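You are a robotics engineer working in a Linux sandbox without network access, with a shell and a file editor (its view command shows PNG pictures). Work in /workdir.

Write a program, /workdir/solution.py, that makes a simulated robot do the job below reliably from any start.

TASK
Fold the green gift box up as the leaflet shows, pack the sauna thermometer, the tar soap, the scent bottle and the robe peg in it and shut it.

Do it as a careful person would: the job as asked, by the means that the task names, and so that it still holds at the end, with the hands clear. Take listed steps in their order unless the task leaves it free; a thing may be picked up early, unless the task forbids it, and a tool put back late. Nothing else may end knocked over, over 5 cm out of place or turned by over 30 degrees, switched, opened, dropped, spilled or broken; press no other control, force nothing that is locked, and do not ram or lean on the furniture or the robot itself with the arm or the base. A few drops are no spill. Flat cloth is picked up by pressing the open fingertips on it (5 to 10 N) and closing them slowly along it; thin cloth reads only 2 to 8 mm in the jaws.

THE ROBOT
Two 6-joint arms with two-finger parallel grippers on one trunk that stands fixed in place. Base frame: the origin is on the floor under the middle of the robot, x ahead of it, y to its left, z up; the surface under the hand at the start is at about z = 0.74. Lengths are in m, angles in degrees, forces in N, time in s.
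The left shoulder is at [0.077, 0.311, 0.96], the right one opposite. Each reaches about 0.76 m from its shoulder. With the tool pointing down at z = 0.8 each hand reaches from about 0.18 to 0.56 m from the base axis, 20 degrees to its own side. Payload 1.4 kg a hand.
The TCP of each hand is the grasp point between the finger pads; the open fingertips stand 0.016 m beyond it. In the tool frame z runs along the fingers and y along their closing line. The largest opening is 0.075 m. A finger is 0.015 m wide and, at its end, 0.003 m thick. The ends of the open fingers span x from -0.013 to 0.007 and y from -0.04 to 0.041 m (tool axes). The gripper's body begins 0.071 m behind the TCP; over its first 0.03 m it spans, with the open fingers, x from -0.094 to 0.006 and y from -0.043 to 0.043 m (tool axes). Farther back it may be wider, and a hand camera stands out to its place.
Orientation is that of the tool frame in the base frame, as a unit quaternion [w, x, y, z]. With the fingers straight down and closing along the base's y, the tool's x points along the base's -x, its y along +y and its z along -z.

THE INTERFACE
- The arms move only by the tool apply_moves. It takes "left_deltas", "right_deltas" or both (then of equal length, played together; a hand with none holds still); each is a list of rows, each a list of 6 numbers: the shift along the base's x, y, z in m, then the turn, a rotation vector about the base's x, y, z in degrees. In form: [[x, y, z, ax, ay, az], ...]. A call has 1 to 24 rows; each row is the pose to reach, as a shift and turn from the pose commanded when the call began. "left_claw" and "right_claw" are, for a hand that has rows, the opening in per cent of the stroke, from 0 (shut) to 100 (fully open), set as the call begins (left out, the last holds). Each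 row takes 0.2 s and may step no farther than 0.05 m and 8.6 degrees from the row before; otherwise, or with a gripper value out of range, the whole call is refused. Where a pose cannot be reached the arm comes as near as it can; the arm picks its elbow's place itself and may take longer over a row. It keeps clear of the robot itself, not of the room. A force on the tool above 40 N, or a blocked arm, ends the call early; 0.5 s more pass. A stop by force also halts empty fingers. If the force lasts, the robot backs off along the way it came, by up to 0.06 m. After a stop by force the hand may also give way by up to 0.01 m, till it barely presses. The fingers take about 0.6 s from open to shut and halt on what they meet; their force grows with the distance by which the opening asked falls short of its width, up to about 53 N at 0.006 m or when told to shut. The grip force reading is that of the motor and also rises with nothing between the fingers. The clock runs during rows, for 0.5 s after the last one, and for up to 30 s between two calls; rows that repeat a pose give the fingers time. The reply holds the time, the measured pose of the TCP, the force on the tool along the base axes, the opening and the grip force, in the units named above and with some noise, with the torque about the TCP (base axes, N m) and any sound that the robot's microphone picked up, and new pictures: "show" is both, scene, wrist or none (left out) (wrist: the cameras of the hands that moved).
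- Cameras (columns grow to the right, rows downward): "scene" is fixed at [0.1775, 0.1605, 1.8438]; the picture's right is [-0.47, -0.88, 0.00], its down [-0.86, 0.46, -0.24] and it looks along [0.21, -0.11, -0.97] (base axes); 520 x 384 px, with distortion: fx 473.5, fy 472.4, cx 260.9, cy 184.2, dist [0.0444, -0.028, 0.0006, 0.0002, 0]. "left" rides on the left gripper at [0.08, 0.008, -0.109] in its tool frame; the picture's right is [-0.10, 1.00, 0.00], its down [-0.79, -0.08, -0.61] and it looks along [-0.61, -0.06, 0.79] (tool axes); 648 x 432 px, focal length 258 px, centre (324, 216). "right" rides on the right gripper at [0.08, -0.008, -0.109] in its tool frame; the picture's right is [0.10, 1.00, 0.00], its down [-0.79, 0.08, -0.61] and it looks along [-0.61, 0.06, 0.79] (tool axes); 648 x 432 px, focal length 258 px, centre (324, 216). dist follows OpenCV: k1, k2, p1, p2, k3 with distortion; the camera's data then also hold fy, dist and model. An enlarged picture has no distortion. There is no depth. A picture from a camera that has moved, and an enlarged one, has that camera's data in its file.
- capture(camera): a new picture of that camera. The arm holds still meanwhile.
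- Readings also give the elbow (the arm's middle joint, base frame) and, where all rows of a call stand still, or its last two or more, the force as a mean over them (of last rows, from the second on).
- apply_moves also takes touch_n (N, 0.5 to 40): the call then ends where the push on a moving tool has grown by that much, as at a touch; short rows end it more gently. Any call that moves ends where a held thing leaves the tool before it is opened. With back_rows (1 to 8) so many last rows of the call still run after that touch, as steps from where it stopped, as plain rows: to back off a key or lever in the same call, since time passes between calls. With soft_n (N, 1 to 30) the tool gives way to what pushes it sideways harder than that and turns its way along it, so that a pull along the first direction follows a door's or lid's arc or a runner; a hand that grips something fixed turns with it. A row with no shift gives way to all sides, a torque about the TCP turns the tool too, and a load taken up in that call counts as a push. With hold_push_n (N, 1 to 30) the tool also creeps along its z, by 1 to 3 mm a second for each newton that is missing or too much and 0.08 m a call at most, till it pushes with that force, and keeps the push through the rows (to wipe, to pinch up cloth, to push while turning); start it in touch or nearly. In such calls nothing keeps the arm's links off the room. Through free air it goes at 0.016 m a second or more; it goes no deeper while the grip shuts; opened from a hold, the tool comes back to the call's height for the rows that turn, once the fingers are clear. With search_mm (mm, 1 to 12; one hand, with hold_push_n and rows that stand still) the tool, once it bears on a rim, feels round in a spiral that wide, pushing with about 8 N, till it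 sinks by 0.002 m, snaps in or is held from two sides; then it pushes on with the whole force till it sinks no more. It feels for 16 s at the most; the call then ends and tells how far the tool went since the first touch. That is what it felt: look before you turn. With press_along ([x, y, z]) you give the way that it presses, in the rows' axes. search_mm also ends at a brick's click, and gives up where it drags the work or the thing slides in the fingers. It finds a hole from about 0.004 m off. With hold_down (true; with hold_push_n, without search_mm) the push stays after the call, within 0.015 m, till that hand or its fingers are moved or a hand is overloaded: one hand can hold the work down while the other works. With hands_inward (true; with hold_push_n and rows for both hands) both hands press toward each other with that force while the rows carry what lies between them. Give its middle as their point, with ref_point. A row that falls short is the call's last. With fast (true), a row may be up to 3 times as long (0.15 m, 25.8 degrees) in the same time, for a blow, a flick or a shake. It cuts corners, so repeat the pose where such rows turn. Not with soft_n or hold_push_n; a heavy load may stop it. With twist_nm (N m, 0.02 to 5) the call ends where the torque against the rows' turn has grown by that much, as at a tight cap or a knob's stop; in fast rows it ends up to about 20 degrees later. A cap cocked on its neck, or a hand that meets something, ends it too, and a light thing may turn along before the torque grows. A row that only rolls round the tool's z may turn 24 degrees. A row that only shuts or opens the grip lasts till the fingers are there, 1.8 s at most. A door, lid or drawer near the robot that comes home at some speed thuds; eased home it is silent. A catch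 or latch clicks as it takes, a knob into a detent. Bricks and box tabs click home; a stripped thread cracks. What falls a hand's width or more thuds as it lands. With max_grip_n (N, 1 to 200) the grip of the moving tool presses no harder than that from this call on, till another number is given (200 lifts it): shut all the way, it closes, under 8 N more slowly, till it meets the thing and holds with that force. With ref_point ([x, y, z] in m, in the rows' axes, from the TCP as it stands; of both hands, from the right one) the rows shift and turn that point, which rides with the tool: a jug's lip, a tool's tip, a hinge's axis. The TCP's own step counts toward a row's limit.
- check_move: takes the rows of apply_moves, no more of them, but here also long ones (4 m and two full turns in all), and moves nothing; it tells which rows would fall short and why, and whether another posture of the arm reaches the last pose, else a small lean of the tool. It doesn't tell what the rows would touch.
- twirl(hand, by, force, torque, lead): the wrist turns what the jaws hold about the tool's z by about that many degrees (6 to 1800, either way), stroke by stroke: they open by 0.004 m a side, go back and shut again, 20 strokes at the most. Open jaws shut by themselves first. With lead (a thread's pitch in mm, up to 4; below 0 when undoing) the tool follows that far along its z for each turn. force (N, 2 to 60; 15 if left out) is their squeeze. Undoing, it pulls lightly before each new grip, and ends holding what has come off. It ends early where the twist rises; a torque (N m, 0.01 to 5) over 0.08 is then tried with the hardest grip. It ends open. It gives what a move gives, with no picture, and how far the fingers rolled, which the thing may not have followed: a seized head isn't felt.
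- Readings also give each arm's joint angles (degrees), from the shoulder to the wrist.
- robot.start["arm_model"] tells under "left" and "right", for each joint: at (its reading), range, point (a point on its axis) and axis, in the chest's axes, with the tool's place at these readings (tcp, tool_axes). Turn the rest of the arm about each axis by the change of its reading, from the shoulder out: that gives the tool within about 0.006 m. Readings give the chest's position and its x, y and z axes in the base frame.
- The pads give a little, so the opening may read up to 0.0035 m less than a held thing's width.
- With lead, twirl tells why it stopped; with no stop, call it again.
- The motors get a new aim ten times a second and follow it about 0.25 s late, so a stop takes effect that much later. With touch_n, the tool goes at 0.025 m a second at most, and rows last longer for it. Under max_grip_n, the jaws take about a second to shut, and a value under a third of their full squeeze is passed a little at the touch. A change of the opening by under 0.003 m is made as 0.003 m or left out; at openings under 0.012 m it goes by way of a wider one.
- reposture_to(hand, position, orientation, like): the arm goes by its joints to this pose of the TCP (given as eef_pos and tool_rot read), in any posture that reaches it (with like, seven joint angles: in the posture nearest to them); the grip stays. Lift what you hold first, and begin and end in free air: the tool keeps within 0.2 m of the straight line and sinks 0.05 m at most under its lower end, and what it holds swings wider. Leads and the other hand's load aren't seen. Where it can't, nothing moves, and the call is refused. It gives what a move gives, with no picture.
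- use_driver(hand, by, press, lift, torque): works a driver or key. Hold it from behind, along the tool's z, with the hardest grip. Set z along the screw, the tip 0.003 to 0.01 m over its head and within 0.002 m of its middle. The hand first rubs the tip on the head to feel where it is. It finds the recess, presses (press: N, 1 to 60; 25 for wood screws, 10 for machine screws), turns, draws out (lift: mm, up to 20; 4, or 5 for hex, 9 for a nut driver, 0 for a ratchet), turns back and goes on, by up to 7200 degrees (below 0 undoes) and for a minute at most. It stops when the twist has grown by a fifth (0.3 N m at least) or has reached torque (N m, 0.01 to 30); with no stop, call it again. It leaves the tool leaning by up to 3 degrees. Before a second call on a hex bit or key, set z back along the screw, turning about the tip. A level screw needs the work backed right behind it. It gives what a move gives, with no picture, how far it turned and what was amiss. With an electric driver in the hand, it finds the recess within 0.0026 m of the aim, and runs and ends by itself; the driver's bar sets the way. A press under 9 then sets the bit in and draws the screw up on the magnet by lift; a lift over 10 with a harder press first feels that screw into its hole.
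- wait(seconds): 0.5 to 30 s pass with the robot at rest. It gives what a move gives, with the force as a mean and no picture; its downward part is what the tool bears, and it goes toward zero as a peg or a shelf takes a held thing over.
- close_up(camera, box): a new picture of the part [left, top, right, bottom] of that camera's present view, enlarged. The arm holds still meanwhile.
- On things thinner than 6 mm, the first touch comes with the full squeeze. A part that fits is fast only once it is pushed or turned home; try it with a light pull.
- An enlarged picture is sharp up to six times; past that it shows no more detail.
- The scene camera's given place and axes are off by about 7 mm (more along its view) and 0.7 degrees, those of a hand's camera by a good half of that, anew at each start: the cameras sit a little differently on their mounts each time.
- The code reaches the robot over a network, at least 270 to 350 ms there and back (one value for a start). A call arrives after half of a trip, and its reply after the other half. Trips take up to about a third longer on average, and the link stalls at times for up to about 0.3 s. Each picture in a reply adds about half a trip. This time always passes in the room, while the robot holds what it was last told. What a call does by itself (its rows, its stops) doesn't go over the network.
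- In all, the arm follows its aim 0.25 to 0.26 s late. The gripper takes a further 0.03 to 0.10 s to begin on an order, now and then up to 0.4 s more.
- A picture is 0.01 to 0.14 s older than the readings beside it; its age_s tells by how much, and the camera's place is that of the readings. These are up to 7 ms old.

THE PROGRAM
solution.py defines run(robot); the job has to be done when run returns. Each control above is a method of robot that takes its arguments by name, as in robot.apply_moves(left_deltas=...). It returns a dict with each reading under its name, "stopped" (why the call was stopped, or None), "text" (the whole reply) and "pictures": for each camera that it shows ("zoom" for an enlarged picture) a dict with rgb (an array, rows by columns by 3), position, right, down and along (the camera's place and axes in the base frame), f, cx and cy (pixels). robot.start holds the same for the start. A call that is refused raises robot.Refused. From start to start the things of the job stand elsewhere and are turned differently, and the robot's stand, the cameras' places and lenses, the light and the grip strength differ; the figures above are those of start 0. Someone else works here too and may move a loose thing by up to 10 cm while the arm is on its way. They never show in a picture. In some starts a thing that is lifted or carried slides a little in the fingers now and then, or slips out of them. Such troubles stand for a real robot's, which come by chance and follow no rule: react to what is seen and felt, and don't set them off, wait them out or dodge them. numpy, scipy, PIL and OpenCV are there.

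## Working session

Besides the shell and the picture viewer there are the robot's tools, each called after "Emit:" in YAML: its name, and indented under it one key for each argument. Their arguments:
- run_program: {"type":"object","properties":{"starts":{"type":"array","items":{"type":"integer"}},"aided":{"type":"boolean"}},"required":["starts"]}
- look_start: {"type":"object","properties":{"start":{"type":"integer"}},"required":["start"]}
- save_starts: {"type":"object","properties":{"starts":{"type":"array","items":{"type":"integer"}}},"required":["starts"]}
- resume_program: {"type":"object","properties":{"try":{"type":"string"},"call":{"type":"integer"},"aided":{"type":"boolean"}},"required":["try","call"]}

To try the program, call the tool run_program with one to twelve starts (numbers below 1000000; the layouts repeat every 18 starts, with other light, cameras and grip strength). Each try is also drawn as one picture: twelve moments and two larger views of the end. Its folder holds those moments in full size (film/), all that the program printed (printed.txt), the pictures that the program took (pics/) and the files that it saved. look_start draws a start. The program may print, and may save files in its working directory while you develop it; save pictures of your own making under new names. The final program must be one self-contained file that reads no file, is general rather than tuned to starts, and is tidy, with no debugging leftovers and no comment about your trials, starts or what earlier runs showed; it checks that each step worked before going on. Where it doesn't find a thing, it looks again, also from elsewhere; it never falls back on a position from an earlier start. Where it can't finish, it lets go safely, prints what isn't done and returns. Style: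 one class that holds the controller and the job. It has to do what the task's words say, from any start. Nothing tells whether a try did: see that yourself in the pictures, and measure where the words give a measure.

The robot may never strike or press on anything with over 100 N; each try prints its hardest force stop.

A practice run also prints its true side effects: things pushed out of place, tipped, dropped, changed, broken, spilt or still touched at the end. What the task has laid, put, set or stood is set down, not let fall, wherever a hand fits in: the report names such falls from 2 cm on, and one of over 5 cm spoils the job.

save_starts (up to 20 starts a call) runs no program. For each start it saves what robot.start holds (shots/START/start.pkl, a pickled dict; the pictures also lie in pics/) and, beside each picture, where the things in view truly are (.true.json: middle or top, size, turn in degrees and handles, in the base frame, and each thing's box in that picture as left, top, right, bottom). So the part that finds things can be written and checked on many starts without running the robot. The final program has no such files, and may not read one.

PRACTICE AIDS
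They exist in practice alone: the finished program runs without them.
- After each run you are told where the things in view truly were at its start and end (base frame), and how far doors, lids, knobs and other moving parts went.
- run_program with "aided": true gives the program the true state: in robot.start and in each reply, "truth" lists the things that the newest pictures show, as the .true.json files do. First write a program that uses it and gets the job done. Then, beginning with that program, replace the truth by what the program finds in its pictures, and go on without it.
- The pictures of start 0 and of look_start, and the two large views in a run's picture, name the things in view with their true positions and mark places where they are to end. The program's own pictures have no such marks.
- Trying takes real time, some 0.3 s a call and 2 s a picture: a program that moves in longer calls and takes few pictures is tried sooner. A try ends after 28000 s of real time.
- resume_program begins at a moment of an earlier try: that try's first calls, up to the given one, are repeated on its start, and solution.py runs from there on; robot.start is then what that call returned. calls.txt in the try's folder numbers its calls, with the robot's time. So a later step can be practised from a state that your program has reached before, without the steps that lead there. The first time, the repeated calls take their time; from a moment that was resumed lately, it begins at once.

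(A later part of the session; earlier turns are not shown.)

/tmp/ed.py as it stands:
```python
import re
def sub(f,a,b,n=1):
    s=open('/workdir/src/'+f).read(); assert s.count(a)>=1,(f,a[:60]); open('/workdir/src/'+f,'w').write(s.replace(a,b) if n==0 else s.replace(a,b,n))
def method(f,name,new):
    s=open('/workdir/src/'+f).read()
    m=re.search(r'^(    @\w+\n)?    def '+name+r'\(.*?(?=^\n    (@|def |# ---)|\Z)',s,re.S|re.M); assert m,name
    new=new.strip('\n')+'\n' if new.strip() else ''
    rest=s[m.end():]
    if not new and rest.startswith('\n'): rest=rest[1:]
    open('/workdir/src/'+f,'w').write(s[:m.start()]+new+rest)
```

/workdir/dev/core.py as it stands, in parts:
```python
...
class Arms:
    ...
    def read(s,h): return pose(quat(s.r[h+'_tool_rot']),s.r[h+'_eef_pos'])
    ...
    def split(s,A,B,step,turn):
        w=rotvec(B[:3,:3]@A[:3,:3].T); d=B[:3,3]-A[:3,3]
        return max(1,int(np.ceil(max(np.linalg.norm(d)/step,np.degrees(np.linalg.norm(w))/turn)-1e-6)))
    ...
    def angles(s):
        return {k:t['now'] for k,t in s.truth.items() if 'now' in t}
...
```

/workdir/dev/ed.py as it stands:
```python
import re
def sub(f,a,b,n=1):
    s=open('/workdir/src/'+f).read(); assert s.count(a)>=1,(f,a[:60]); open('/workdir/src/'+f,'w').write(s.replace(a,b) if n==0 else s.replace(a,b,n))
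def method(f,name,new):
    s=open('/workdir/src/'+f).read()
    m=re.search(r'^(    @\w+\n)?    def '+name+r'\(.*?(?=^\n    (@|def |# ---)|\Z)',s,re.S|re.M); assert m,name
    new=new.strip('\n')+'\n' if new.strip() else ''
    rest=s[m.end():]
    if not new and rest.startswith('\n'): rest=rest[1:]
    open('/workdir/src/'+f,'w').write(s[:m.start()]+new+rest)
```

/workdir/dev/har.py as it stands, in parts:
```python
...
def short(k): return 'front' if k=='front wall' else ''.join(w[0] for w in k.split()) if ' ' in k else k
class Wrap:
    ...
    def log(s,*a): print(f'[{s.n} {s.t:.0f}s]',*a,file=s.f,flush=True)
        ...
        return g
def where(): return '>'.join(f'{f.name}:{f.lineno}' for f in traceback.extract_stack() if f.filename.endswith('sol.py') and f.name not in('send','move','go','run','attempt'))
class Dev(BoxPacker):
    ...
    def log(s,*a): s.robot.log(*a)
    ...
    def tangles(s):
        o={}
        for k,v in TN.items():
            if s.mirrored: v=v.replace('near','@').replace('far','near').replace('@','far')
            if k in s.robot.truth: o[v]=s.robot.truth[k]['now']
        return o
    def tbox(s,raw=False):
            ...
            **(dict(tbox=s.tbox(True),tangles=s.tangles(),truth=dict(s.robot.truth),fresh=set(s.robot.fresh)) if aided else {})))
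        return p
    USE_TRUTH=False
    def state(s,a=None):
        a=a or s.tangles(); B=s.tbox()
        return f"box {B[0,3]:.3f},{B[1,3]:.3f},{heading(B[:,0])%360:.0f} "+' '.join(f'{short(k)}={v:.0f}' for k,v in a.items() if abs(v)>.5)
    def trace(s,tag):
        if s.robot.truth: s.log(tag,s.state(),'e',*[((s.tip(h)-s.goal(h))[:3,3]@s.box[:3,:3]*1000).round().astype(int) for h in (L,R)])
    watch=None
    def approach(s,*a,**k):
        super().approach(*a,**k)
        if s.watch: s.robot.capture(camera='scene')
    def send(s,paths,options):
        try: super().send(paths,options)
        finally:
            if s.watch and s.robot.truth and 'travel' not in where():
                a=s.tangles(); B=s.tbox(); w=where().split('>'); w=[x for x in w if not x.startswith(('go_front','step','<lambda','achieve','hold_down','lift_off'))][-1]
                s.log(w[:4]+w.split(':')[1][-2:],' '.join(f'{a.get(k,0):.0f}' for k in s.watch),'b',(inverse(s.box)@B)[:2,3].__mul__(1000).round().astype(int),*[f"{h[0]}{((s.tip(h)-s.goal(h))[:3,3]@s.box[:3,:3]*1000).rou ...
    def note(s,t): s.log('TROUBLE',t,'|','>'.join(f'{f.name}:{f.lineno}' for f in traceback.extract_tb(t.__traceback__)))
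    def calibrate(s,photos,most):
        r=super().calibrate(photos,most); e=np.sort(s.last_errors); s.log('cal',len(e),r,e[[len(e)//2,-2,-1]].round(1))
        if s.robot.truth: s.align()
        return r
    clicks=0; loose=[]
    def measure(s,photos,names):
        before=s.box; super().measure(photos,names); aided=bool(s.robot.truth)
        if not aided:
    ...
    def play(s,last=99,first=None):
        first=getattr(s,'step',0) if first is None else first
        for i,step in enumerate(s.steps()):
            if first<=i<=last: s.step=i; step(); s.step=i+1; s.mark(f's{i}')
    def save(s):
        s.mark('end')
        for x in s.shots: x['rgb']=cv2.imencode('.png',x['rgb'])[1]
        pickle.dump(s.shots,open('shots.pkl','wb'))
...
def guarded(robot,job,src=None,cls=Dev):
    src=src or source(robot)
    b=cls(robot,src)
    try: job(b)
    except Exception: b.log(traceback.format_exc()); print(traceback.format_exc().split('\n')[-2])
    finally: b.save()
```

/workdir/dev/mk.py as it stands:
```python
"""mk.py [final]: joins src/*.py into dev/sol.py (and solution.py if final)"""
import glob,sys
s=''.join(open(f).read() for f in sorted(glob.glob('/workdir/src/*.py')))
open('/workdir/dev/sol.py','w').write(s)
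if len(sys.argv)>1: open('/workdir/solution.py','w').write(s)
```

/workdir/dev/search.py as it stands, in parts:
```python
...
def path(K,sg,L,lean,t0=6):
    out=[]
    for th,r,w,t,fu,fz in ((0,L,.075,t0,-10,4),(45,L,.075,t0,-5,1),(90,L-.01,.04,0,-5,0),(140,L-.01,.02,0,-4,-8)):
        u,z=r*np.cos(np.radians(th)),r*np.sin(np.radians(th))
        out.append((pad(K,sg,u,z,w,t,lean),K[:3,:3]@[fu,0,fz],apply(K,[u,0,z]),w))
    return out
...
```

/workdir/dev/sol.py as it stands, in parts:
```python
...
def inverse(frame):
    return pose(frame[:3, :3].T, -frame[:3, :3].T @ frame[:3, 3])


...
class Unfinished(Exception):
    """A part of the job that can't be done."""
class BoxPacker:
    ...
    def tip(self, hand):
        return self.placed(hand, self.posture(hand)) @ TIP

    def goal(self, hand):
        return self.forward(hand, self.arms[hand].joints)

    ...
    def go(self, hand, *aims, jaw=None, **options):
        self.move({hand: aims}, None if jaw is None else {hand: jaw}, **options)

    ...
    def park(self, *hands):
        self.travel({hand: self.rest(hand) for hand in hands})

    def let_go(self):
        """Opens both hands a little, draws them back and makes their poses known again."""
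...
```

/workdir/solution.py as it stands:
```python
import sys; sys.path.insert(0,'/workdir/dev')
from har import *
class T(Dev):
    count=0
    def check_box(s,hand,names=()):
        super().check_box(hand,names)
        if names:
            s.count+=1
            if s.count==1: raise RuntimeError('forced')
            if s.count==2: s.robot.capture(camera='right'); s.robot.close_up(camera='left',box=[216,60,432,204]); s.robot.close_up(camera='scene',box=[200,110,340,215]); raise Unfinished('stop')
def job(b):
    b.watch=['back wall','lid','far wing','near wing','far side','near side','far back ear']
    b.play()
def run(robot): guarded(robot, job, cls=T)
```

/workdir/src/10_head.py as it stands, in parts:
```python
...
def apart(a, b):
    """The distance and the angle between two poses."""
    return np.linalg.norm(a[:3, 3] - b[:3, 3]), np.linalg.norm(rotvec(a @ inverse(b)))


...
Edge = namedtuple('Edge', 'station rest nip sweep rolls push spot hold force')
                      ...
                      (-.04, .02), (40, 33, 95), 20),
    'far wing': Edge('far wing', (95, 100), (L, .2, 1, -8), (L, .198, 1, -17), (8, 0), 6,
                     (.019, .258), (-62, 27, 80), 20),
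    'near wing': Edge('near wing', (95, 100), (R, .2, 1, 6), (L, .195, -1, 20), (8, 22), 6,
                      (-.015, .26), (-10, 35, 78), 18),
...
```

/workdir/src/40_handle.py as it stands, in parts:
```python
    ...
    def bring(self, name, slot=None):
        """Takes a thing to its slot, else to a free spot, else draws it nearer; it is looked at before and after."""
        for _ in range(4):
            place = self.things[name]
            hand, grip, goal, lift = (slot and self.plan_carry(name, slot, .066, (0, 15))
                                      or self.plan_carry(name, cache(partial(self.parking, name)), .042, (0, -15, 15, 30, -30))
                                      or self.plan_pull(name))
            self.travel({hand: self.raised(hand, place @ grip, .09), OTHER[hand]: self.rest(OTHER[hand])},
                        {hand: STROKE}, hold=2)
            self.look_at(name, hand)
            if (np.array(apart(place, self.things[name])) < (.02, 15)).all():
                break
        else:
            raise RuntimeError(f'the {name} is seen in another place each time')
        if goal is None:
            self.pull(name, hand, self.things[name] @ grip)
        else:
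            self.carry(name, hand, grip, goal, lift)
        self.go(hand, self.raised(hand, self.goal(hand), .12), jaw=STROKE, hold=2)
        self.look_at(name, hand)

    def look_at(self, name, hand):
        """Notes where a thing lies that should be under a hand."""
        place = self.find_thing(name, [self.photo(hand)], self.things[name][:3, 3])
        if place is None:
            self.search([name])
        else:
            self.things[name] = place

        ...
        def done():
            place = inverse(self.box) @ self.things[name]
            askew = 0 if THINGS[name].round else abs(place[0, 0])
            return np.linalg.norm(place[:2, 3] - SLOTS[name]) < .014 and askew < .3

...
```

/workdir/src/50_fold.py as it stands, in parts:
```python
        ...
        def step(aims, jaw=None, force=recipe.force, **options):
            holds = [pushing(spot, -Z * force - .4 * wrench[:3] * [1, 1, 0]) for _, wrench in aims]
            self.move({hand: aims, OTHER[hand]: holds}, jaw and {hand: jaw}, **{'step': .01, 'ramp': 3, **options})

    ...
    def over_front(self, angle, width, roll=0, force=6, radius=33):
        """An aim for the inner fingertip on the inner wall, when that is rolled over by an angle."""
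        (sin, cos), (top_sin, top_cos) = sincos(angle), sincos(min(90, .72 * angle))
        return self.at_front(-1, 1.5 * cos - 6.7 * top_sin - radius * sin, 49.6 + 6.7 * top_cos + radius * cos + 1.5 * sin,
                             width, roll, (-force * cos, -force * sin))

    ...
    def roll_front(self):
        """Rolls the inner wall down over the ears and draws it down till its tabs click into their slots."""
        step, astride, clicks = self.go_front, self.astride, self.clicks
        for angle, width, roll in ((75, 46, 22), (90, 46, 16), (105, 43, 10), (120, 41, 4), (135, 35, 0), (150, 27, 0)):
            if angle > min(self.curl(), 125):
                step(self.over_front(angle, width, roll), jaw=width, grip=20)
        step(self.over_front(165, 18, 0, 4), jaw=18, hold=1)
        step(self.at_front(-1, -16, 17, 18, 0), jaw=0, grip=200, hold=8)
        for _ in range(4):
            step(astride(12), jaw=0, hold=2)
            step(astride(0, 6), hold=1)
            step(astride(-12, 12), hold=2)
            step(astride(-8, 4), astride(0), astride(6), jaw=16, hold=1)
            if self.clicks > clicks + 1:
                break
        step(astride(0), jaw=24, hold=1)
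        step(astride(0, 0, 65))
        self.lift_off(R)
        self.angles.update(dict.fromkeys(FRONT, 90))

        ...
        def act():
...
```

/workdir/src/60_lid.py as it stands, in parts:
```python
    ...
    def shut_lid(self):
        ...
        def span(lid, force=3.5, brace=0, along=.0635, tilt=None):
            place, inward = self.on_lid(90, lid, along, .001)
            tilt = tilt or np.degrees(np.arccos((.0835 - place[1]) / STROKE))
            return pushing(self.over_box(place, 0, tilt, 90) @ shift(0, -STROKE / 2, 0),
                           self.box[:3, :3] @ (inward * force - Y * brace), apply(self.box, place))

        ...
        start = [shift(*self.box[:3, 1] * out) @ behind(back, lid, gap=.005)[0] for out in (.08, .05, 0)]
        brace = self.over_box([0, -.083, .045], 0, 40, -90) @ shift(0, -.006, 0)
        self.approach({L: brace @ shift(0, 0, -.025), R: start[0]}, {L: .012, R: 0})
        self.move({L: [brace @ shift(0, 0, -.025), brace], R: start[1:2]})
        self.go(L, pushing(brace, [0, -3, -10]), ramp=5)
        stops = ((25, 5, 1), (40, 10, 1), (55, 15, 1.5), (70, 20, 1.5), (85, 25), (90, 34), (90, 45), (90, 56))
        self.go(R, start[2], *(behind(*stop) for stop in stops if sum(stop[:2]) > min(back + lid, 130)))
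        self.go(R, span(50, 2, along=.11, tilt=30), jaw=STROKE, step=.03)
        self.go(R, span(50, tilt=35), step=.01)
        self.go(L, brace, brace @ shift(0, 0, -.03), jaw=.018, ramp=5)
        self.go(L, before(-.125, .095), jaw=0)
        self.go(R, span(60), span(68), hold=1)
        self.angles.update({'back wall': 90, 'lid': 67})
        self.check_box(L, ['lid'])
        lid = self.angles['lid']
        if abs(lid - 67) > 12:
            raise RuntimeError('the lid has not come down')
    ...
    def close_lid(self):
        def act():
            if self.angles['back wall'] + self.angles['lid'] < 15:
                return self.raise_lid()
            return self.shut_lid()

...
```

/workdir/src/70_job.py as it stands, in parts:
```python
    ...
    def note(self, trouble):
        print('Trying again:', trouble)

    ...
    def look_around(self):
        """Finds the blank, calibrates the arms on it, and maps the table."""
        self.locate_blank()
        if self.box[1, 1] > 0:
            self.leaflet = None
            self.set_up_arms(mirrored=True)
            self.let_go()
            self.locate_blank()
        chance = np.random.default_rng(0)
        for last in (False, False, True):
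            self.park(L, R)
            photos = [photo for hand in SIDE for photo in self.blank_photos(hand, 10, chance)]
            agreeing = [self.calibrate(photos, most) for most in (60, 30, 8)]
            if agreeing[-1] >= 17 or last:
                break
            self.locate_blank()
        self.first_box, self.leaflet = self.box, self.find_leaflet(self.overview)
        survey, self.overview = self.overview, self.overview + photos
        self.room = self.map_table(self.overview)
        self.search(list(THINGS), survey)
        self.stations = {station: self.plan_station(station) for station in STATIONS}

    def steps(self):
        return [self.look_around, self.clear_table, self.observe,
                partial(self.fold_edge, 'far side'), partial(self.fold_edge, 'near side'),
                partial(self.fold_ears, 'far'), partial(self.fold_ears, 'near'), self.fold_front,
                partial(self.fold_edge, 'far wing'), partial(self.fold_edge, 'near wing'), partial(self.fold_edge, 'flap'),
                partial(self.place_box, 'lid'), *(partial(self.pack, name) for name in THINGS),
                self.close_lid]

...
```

```bash
cd /workdir; N=60 tools/lg; ls runs/099*/pics | tail -8
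```

```text
== 099_start2
[475 1113s] rais29 0 -0 96 99 91 92 89 b [1 0] l[-1 -2 0]w28 r[1 -1 0]w50
[476 1114s] rais30 0 -0 96 99 91 92 89 b [1 -2] l[-1 -1 0]w9
[477 1116s] rais31 0 -0 96 99 91 92 89 b [1 -2] r[1 0 0]w2
[478 1120s] rais32 0 12 96 99 91 92 89 b [1 -13] r[1 1 1]w2
[479 1122s] rais34 0 1 96 99 91 92 89 b [1 -3] r[1 1 0]w2
[480 1124s] rais35 0 -0 96 99 91 92 89 b [1 -2] r[1 0 0]w40
[481 1127s] rais36 15 -0 96 99 91 92 89 b [1 -1] r[1 -1 -1]w40
[482 1129s] rais37 15 -0 96 99 91 92 89 b [1 -1] l[-1 -3 1]w23
[485 1134s] seen 0.351,0.002,180 e-1,1,0.1 bw=15
[489 1143s] shut60 15 -0 96 99 91 92 89 b [0 -1] l[1 -2 0]w12 r[1 1 1]w0
[490 1145s] shut61 15 -0 96 99 91 92 89 b [0 -1] l[2 -1 -4]w12
[492 1153s] shut63 89 57 96 99 91 92 89 b [1 -1] r[0 2 -4]w0
[493 1154s] shut64 88 53 96 99 91 92 90 b [0 -1] r[0 -5 3]w75
[494 1156s] shut65 87 55 96 99 91 92 90 b [0 -1] r[1 -6 1]w75
[495 1158s] shut66 87 55 96 99 91 92 90 b [0 -1] l[1 0 0]w18
[496 1160s] shut67 87 55 96 99 91 92 90 b [0 -1] l[1 0 0]w0
[497 1161s] shut68 89 70 96 99 91 92 90 b [1 -1] r[2 -1 -2]w75
[498 1161s] seen 0.350,0.002,180 e5,-2,0.3 lid=70
[498 1161s] TROUBLE forced | act:1690>shut_lid:1670>check_box:9
[499 1163s] let_09 88 70 96 99 91 92 90 b [1 -1] l[2 -1 0]w20
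[500 1165s] let_12 88 70 96 99 91 92 90 b [1 -1] l[0 0 1]w20
[501 1166s] let_09 89 70 96 99 91 92 90 b [1 -1] r[1 0 -1]w75
[502 1168s] let_12 72 50 96 99 91 92 90 b [1 -1] r[1 2 -1]w75
[508 1178s] seen 0.351,0.002,180 e-1,1,0.1 bw=47(-5) lid=38(+9)
[512 1188s] shut60 47 38 96 99 91 91 90 b [1 -1] l[1 -1 0]w12 r[1 0 -1]w0
[513 1189s] shut61 47 38 96 99 91 91 90 b [1 0] l[3 0 -4]w12
[514 1194s] shut63 83 65 95 99 91 91 90 b [1 0] r[1 -1 -4]w0
[515 1195s] shut64 81 61 95 99 91 91 90 b [1 0] r[-1 -4 2]w75
[516 1197s] shut65 81 62 95 99 91 91 90 b [1 0] r[0 -9 4]w75
[517 1199s] shut66 81 62 95 99 91 91 89 b [1 0] l[1 -1 0]w18
[518 1200s] shut67 81 62 95 99 91 91 89 b [1 0] l[1 0 -1]w0
[519 1202s] shut68 89 52 95 99 91 91 90 b [1 -1] r[-1 -2 20]w75
[520 1202s] seen 0.351,0.002,180 e-2,1,0.9 lid=52
sol.Unfinished: stop
end@523 
573_left.json
573_left.png
574_right.json
574_right.png
575_zoom.json
575_zoom.png
576_zoom.json
576_zoom.png
```

```bash
cd /workdir; python3 -c "
from PIL import Image
d='runs/099_start2/pics/'
ims=[Image.open(d+f).convert('RGB').resize((648,432)) for f in ('574_right.png','576_zoom.png')]
o=Image.new('RGB',(1296,432)); [o.paste(im,(648*i,0)) for i,im in enumerate(ims)]; o.save('/tmp/m.png')"
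```

```text
(no output)
```

View /tmp/m.png

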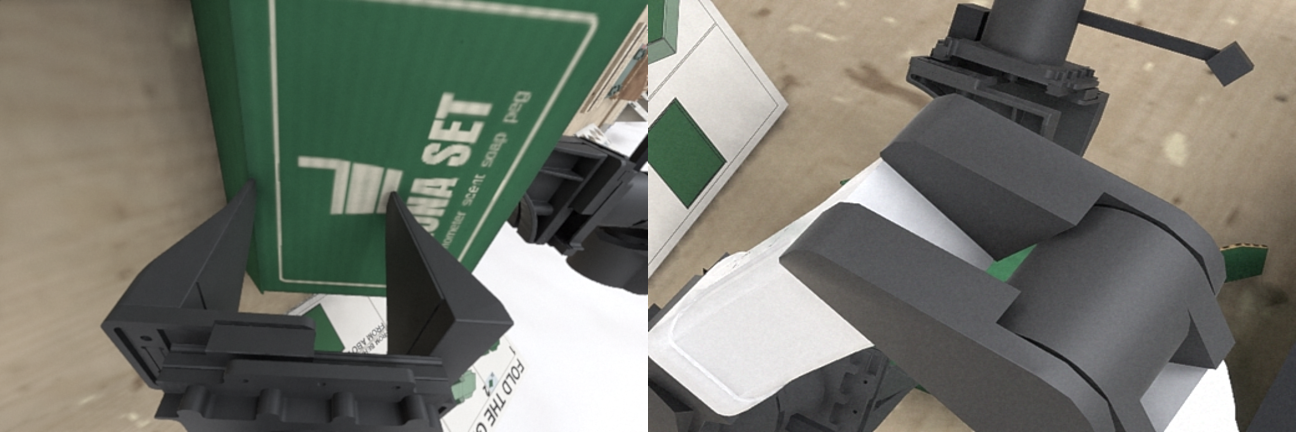

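```bash
cd /workdir; cat > /tmp/e4.py <<'EOF'
import sys; sys.path.insert(0,'/workdir/dev')
from ed import *
sub('60_lid.py',"self.go(R, span(50, tilt=35), step=.01)","self.go(R, span(50, along=.05, tilt=30), span(52, along=.05, tilt=40), span(54), step=.01)")
EOF
python3 /tmp/e4.py; python3 dev/mk.py; sed -i '/s.count==2/d' solution.py
```

```text
(no output)
```

Emit:
resume_program:
  try: "097_start2"
  call: 471
  aided: true

```text
start 2: the program ran to its end; ended at 1259 s after 73 calls; force stops 0; side effects: none; picture: runs/100_start2/film.png
truly, at the start (base frame, m): green gift box middle [0.35, 0.085, 0.741], turned 165.0 degrees; sauna thermometer middle [0.409, 0.457, 0.752], turned -136.0 degrees; green gift box inside top [0.349, 0.083, 0.743], turned 165.0 degrees; tar soap middle [0.53, 0.381, 0.752], turned 133.0 degrees; scent bottle middle [0.516, -0.092, 0.752], turned -89.0 degrees; robe peg middle [0.389, -0.323, 0.755], turned -73.0 degrees; green gift box lid flap middle [0.273, -0.207, 0.741], turned to 0.0 degrees (shut 90.0, open 0.0); green gift box left lid wing middle [0.408, -0.147, 0.741], turned to 0.0 degrees (shut 90.0, open 0.0); green gift box lid middle [0.297, -0.115, 0.741], turned to 0.0 degrees (shut 90.0, open 0.0); green gift box right front ear middle [0.255, 0.221, 0.741], turned to -0.0 degrees (shut 90.0, open 0.0); green gift box inner wall middle [0.39, 0.24, 0.741], turned to -0.0 degrees (shut 90.0, open 0.0); green gift box right lid wing middle [0.185, -0.088, 0.741], turned to 0.0 degrees (shut 90.0, open 0.0); green gift box wall top middle [0.383, 0.214, 0.741], turned to -0.0 degrees (shut 90.0, open 0.0); green gift box front wall middle [0.376, 0.187, 0.741], turned to -0.0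 degrees (shut 90.0, open 0.0); green gift box left back ear middle [0.444, -0.049, 0.741], turned to 0.0 degrees (shut 90.0, open 0.0); green gift box back wall middle [0.323, -0.017, 0.741], turned to -0.0 degrees (shut 90.0, open 0.0)
truly, at the end (base frame, m): green gift box wall top middle [0.354, 0.087, 0.79], turned to 88.3 degrees (shut 90.0, open 0.0); green gift box front wall middle [0.354, 0.09, 0.766], turned to 89.4 degrees (shut 90.0, open 0.0); green gift box inner wall middle [0.354, 0.083, 0.766], turned to 90.8 degrees (shut 90.0, open 0.0); green gift box lid flap middle [0.354, 0.078, 0.763], turned to 84.8 degrees (shut 90.0, open 0.0); green gift box lid middle [0.356, 0.001, 0.786], turned to 94.9 degrees (shut 90.0, open 0.0); green gift box right side middle [0.255, 0.005, 0.766], turned to 91.4 degrees (shut 90.0, open 0.0); green gift box left side middle [0.457, 0.011, 0.766], turned to 91.1 degrees (shut 90.0, open 0.0); green gift box back wall middle [0.358, -0.075, 0.766], turned to 87.5 degrees (shut 90.0, open 0.0); leaflet middle [0.685, 0.108, 0.873], turned -87.0 degrees
truly, parts that move: green gift box lid flap turns from 90 (shut) to 0 (open) degrees: 0 at the start, 0 to 116.2 on the way, 84.8 at the end; green gift box left lid wing turns from 90 (shut) to 0 (open) degrees: 0 at the start, 0 to 95.9 on the way, 94.2 at the end; green gift box lid turns from 90 (shut) to 0 (open) degrees: 0 at the start, -3.3 to 95 on the way, 94.9 at the end; green gift box right front ear turns from 90 (shut) to 0 (open) degrees: -0 at the start, -0 to -0 on the way, -0 at the end; green gift box inner wall turns from 90 (shut) to 0 (open) degrees: -0 at the start, -0 to 100.2 on the way, 90.8 at the end; green gift box right lid wing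 turns from 90 (shut) to 0 (open) degrees: 0 at the start, 0 to 99.4 on the way, 99.2 at the end; green gift box wall top turns from 90 (shut) to 0 (open) degrees: -0 at the start, -0 to 88.6 on the way, 88.3 at the end; green gift box front wall turns from 90 (shut) to 0 (open) degrees: -0 at the start, -0 to 90.4 on the way, 89.4 at the end
```

```bash
cd /workdir; N=60 tools/lg | grep -v "rais\|let_"
```

```text
== 100_start2
[485 1133s] seen 0.350,0.002,180 e-0,1,0.2 bw=15
[499 1163s] seen 0.351,-0.000,180 e-1,1,0.1 
[503 1173s] shut60 17 -0 96 99 91 92 89 b [1 -1] l[2 -1 -1]w12 r[1 -1 0]w0
[504 1175s] shut61 17 -0 96 99 91 92 89 b [1 -1] l[4 -1 -5]w12
[506 1183s] shut63 89 57 96 99 91 92 89 b [0 -2] r[1 3 -6]w0
[507 1185s] shut64 88 52 96 99 91 92 90 b [0 -2] r[-1 -6 3]w75
[508 1188s] shut65 89 59 96 99 91 92 90 b [0 -1] r[2 1 -5]w75
[509 1189s] shut66 88 57 96 99 91 92 90 b [0 -2] l[1 -1 0]w18
[510 1191s] shut67 89 57 96 99 91 92 90 b [0 -2] l[0 0 1]w0
[511 1192s] shut68 89 71 96 99 91 91 90 b [0 -2] r[2 3 -4]w75
[512 1192s] seen 0.351,0.001,180 e2,-0,0.5 lid=71
[512 1192s] TROUBLE forced | act:1690>shut_lid:1670>check_box:9
[522 1209s] seen 0.351,0.001,180 e-0,0,0.1 bw=47(-6) lid=39(+10)
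[526 1219s] shut60 47 39 96 99 91 91 90 b [0 0] l[1 -1 0]w12 r[1 -1 -1]w0
[527 1221s] shut61 47 38 96 99 91 91 90 b [0 0] l[3 1 -11]w17
[528 1226s] shut63 83 65 95 99 91 91 89 b [0 -1] r[0 -3 -3]w0
[529 1227s] shut64 81 61 95 99 91 91 89 b [1 -1] r[0 -5 2]w75
[530 1230s] shut65 86 62 95 99 91 91 89 b [0 0] r[1 1 -4]w75
[531 1232s] shut66 85 62 95 99 91 91 89 b [1 -1] l[1 0 0]w18
[532 1233s] shut67 85 62 95 99 91 91 89 b [1 -1] l[3 -1 0]w0
[533 1235s] shut68 87 73 95 99 91 91 90 b [1 -2] r[1 1 -4]w75
[534 1235s] seen 0.351,0.002,180 e2,-1,0.5 lid=73
[535 1238s] shut75 88 73 95 99 91 91 90 b [1 -1] l[1 1 -1]w0
[536 1240s] shut77 87 74 95 99 91 91 90 b [1 -1] l[2 3 0]w0 r[2 -1 -4]w75
[537 1242s] shut77 86 76 95 99 91 91 90 b [1 -2] l[1 3 1]w0 r[2 -1 -5]w75
[538 1244s] shut79 88 81 95 99 91 91 90 b [1 -2] l[2 4 -3]w0 r[2 -2 2]w75
[539 1247s] shut81 88 94 94 99 91 91 90 b [1 1] l[1 0 0]w0 r[2 4 -9]w75
[540 1248s] shut82 88 95 94 99 91 91 90 b [1 1] r[3 3 -4]w75
[541 1252s] shut83 88 95 94 99 91 91 90 b [1 1] r[1 0 1]w75
[544 1257s] seen 0.350,-0.000,180 e-1,1,0.1 lid=95 flap=85(+3)
s16@544 end@544 
```

```bash
cd /workdir; cat > /tmp/e4.py <<'EOF'
import sys; sys.path.insert(0,'/workdir/dev')
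from ed import *
sub('60_lid.py',"self.angles['lid'] < 15:","self.angles['lid'] < 12:")
sub('10_head.py',"Edge('far wing', (95, 100)","Edge('far wing', (93, 99)")
sub('10_head.py',"Edge('near wing', (95, 100)","Edge('near wing', (93, 97)")
method('70_job.py','achieve','''
    def attempt(self, act):
        """Does something, and lets go if it goes wrong; tells whether it went well."""
        try:
            act()
            return True
        except RuntimeError as trouble:
            self.note(trouble)
            self.let_go()
            return False

    def insist(self, act):
        if not any(self.attempt(act) for _ in range(3)):
            raise Unfinished('the arms are hindered')

    def achieve(self, failure, act, done, tries=5, look=True):
        """Acts and looks again till something is done; with no failure named, the job goes on without it."""
        for _ in range(tries):
            if done():
                return
            self.attempt(act)
            if look:
                self.insist(self.observe)
        if failure and not done():
            raise Unfinished(failure)
''')
sub('70_job.py',"""                step()
            self.park(L, R)
        except (Unfinished, RuntimeError, self.robot.Refused) as trouble:""","""                self.insist(step)
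        except (Unfinished, self.robot.Refused) as trouble:""")
sub('70_job.py',"                self.close_lid]","                self.close_lid, partial(self.park, L, R)]")
sub('50_fold.py',"""                step(self.over_front(angle, width, roll), jaw=width, grip=20)
""","""                step(self.over_front(angle, width, roll), jaw=width, grip=20)
            if self.tip(L)[2, 3] > self.goal(L)[2, 3] + .014:
                raise RuntimeError('the inner wall is caught')
""")
sub('40_handle.py',"""            self.look_at(name, hand)
            if (np.array(apart(place, self.things[name])) < (.02, 15)).all():
""","""            self.look_at(name, hand)
            if np.less(apart(place, self.things[name]), (.02, 15)).all():
""")
EOF
python3 /tmp/e4.py; python3 dev/mk.py; sed -i 's/s.step=i; step(); s.step=i+1/s.step=i; s.insist(step); s.step=i+1/' dev/har.py
cat > solution.py <<'EOF'
import sys; sys.path.insert(0,'/workdir/dev')
from har import *
def run(robot): guarded(robot, lambda b:b.play())
EOF
grep -n "roll1[0-9].* l\[" runs/08[78]*/log.txt | head -20 | cut -c1-120
```

```text
(no output)
```

```bash
cd /workdir; python3 - <<'EOF'
s=open('dev/har.py').read()
a=s.index("    watch=None"); b=s.index("    def note(s,t): s.log('TROUBLE'")
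s=s[:a]+'''    watch=None
    def send(s,paths,options):
        try: super().send(paths,options)
        finally:
            if 'travel' not in where():
                w=where().split('>'); w=[x for x in w if not x.startswith(('go_front','step','<lambda','achieve','hold_down','lift_off'))][-1]; extra=''
                if s.robot.truth and s.box is not None:
                    a=s.tangles(); old=getattr(s,'was',{}); s.was=a
                    extra=' '.join(f'{short(k)}={v:.0f}' for k,v in a.items() if abs(v-old.get(k,0))>1.5 or k in (s.watch or ()))+' b'+str((inverse(s.box)@s.tbox())[:2,3].__mul__(1000).round().astype(int))
                s.log('~',w[:4]+w.split(':')[1][-2:],extra,*[f"{h[0]}{((s.tip(h)-s.goal(h))[:3,3]@s.box[:3,:3]*1000).round().astype(int)}w{s.arms[h].width*1000:.0f}" for h in paths if s.box is not None])
'''+s[b:]
s=s.replace("('send','move','go','run','attempt')","('send','move','go','run','attempt','insist')")
open('dev/har.py','w').write(s)
EOF
sed -i 's/\\| align \\|MARK"/\\| align \\|MARK\\|${T:-\\] ~ }"/' tools/lg; cat tools/lg
cat > tools/wl <<'EOF'
#!/bin/bash
# wl run from to : watch lines between two call numbers
awk -v a=$2 -v b=$3 '{n=substr($1,2)+0} n>=a && n<=b' /workdir/runs/$1/log.txt | sed 's/ [0-9]*s\] ~//; s/^\[//; s/achieve:[0-9]*>//g; s/  */ /g' | cut -c1-${W:-170}
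EOF
cat > tools/sm <<'EOF'
#!/bin/bash
# sm [run prefix] : one-glance summary
r=${1:-$(ls /workdir/runs | tail -1 | cut -c1-3)}
for d in /workdir/runs/${r}*; do echo "== $(basename $d) $(grep MARK $d/log.txt | sed 's/\[\([0-9]*\) .*MARK \(.*\)/\2@\1/' | tr '\n' ' ')"; grep "TROUBLE\|Unfinished\|Error\|thud\|crack" $d/log.txt | grep -v "^  " | sed 's/achieve:[0-9]*>//g; s/attempt:[0-9]*>//g; s/<lambda>:[0-9]*>//g; s/>go:[0-9]*//; s/>move:[0-9]*>send:[0-9]*//; s/; the commanded pose is now the measured one//' | cut -c1-${W:-170} | head -${N:-8}; done
EOF
chmod +x tools/wl tools/sm
```

```text
#!/bin/bash
# lg [run prefix] : compact logs of the last run
r=${1:-$(ls /workdir/runs | tail -1 | cut -c1-3)}
for d in /workdir/runs/${r}*; do echo "== $(basename $d)"; grep -v "^  \|Traceback\|^$\| align \|MARK\|${T:-\] ~ }" $d/log.txt | sed 's/array//g; s/achieve:[0-9]*>//g; s/<lambda>:[0-9]*>//g; s/>go:[0-9]*//; s/>move:[0-9]*>send:[0-9]*//; s/out of reach, approached as far as the arm can: //' | grep -v "${V:-ZZZZ}" | cut -c1-${W:-200} | tail -${N:-70}; grep MARK $d/log.txt | sed 's/\[\([0-9]*\) .*MARK \(.*\)/\2@\1/' | tr '\n' ' '; echo; done
```

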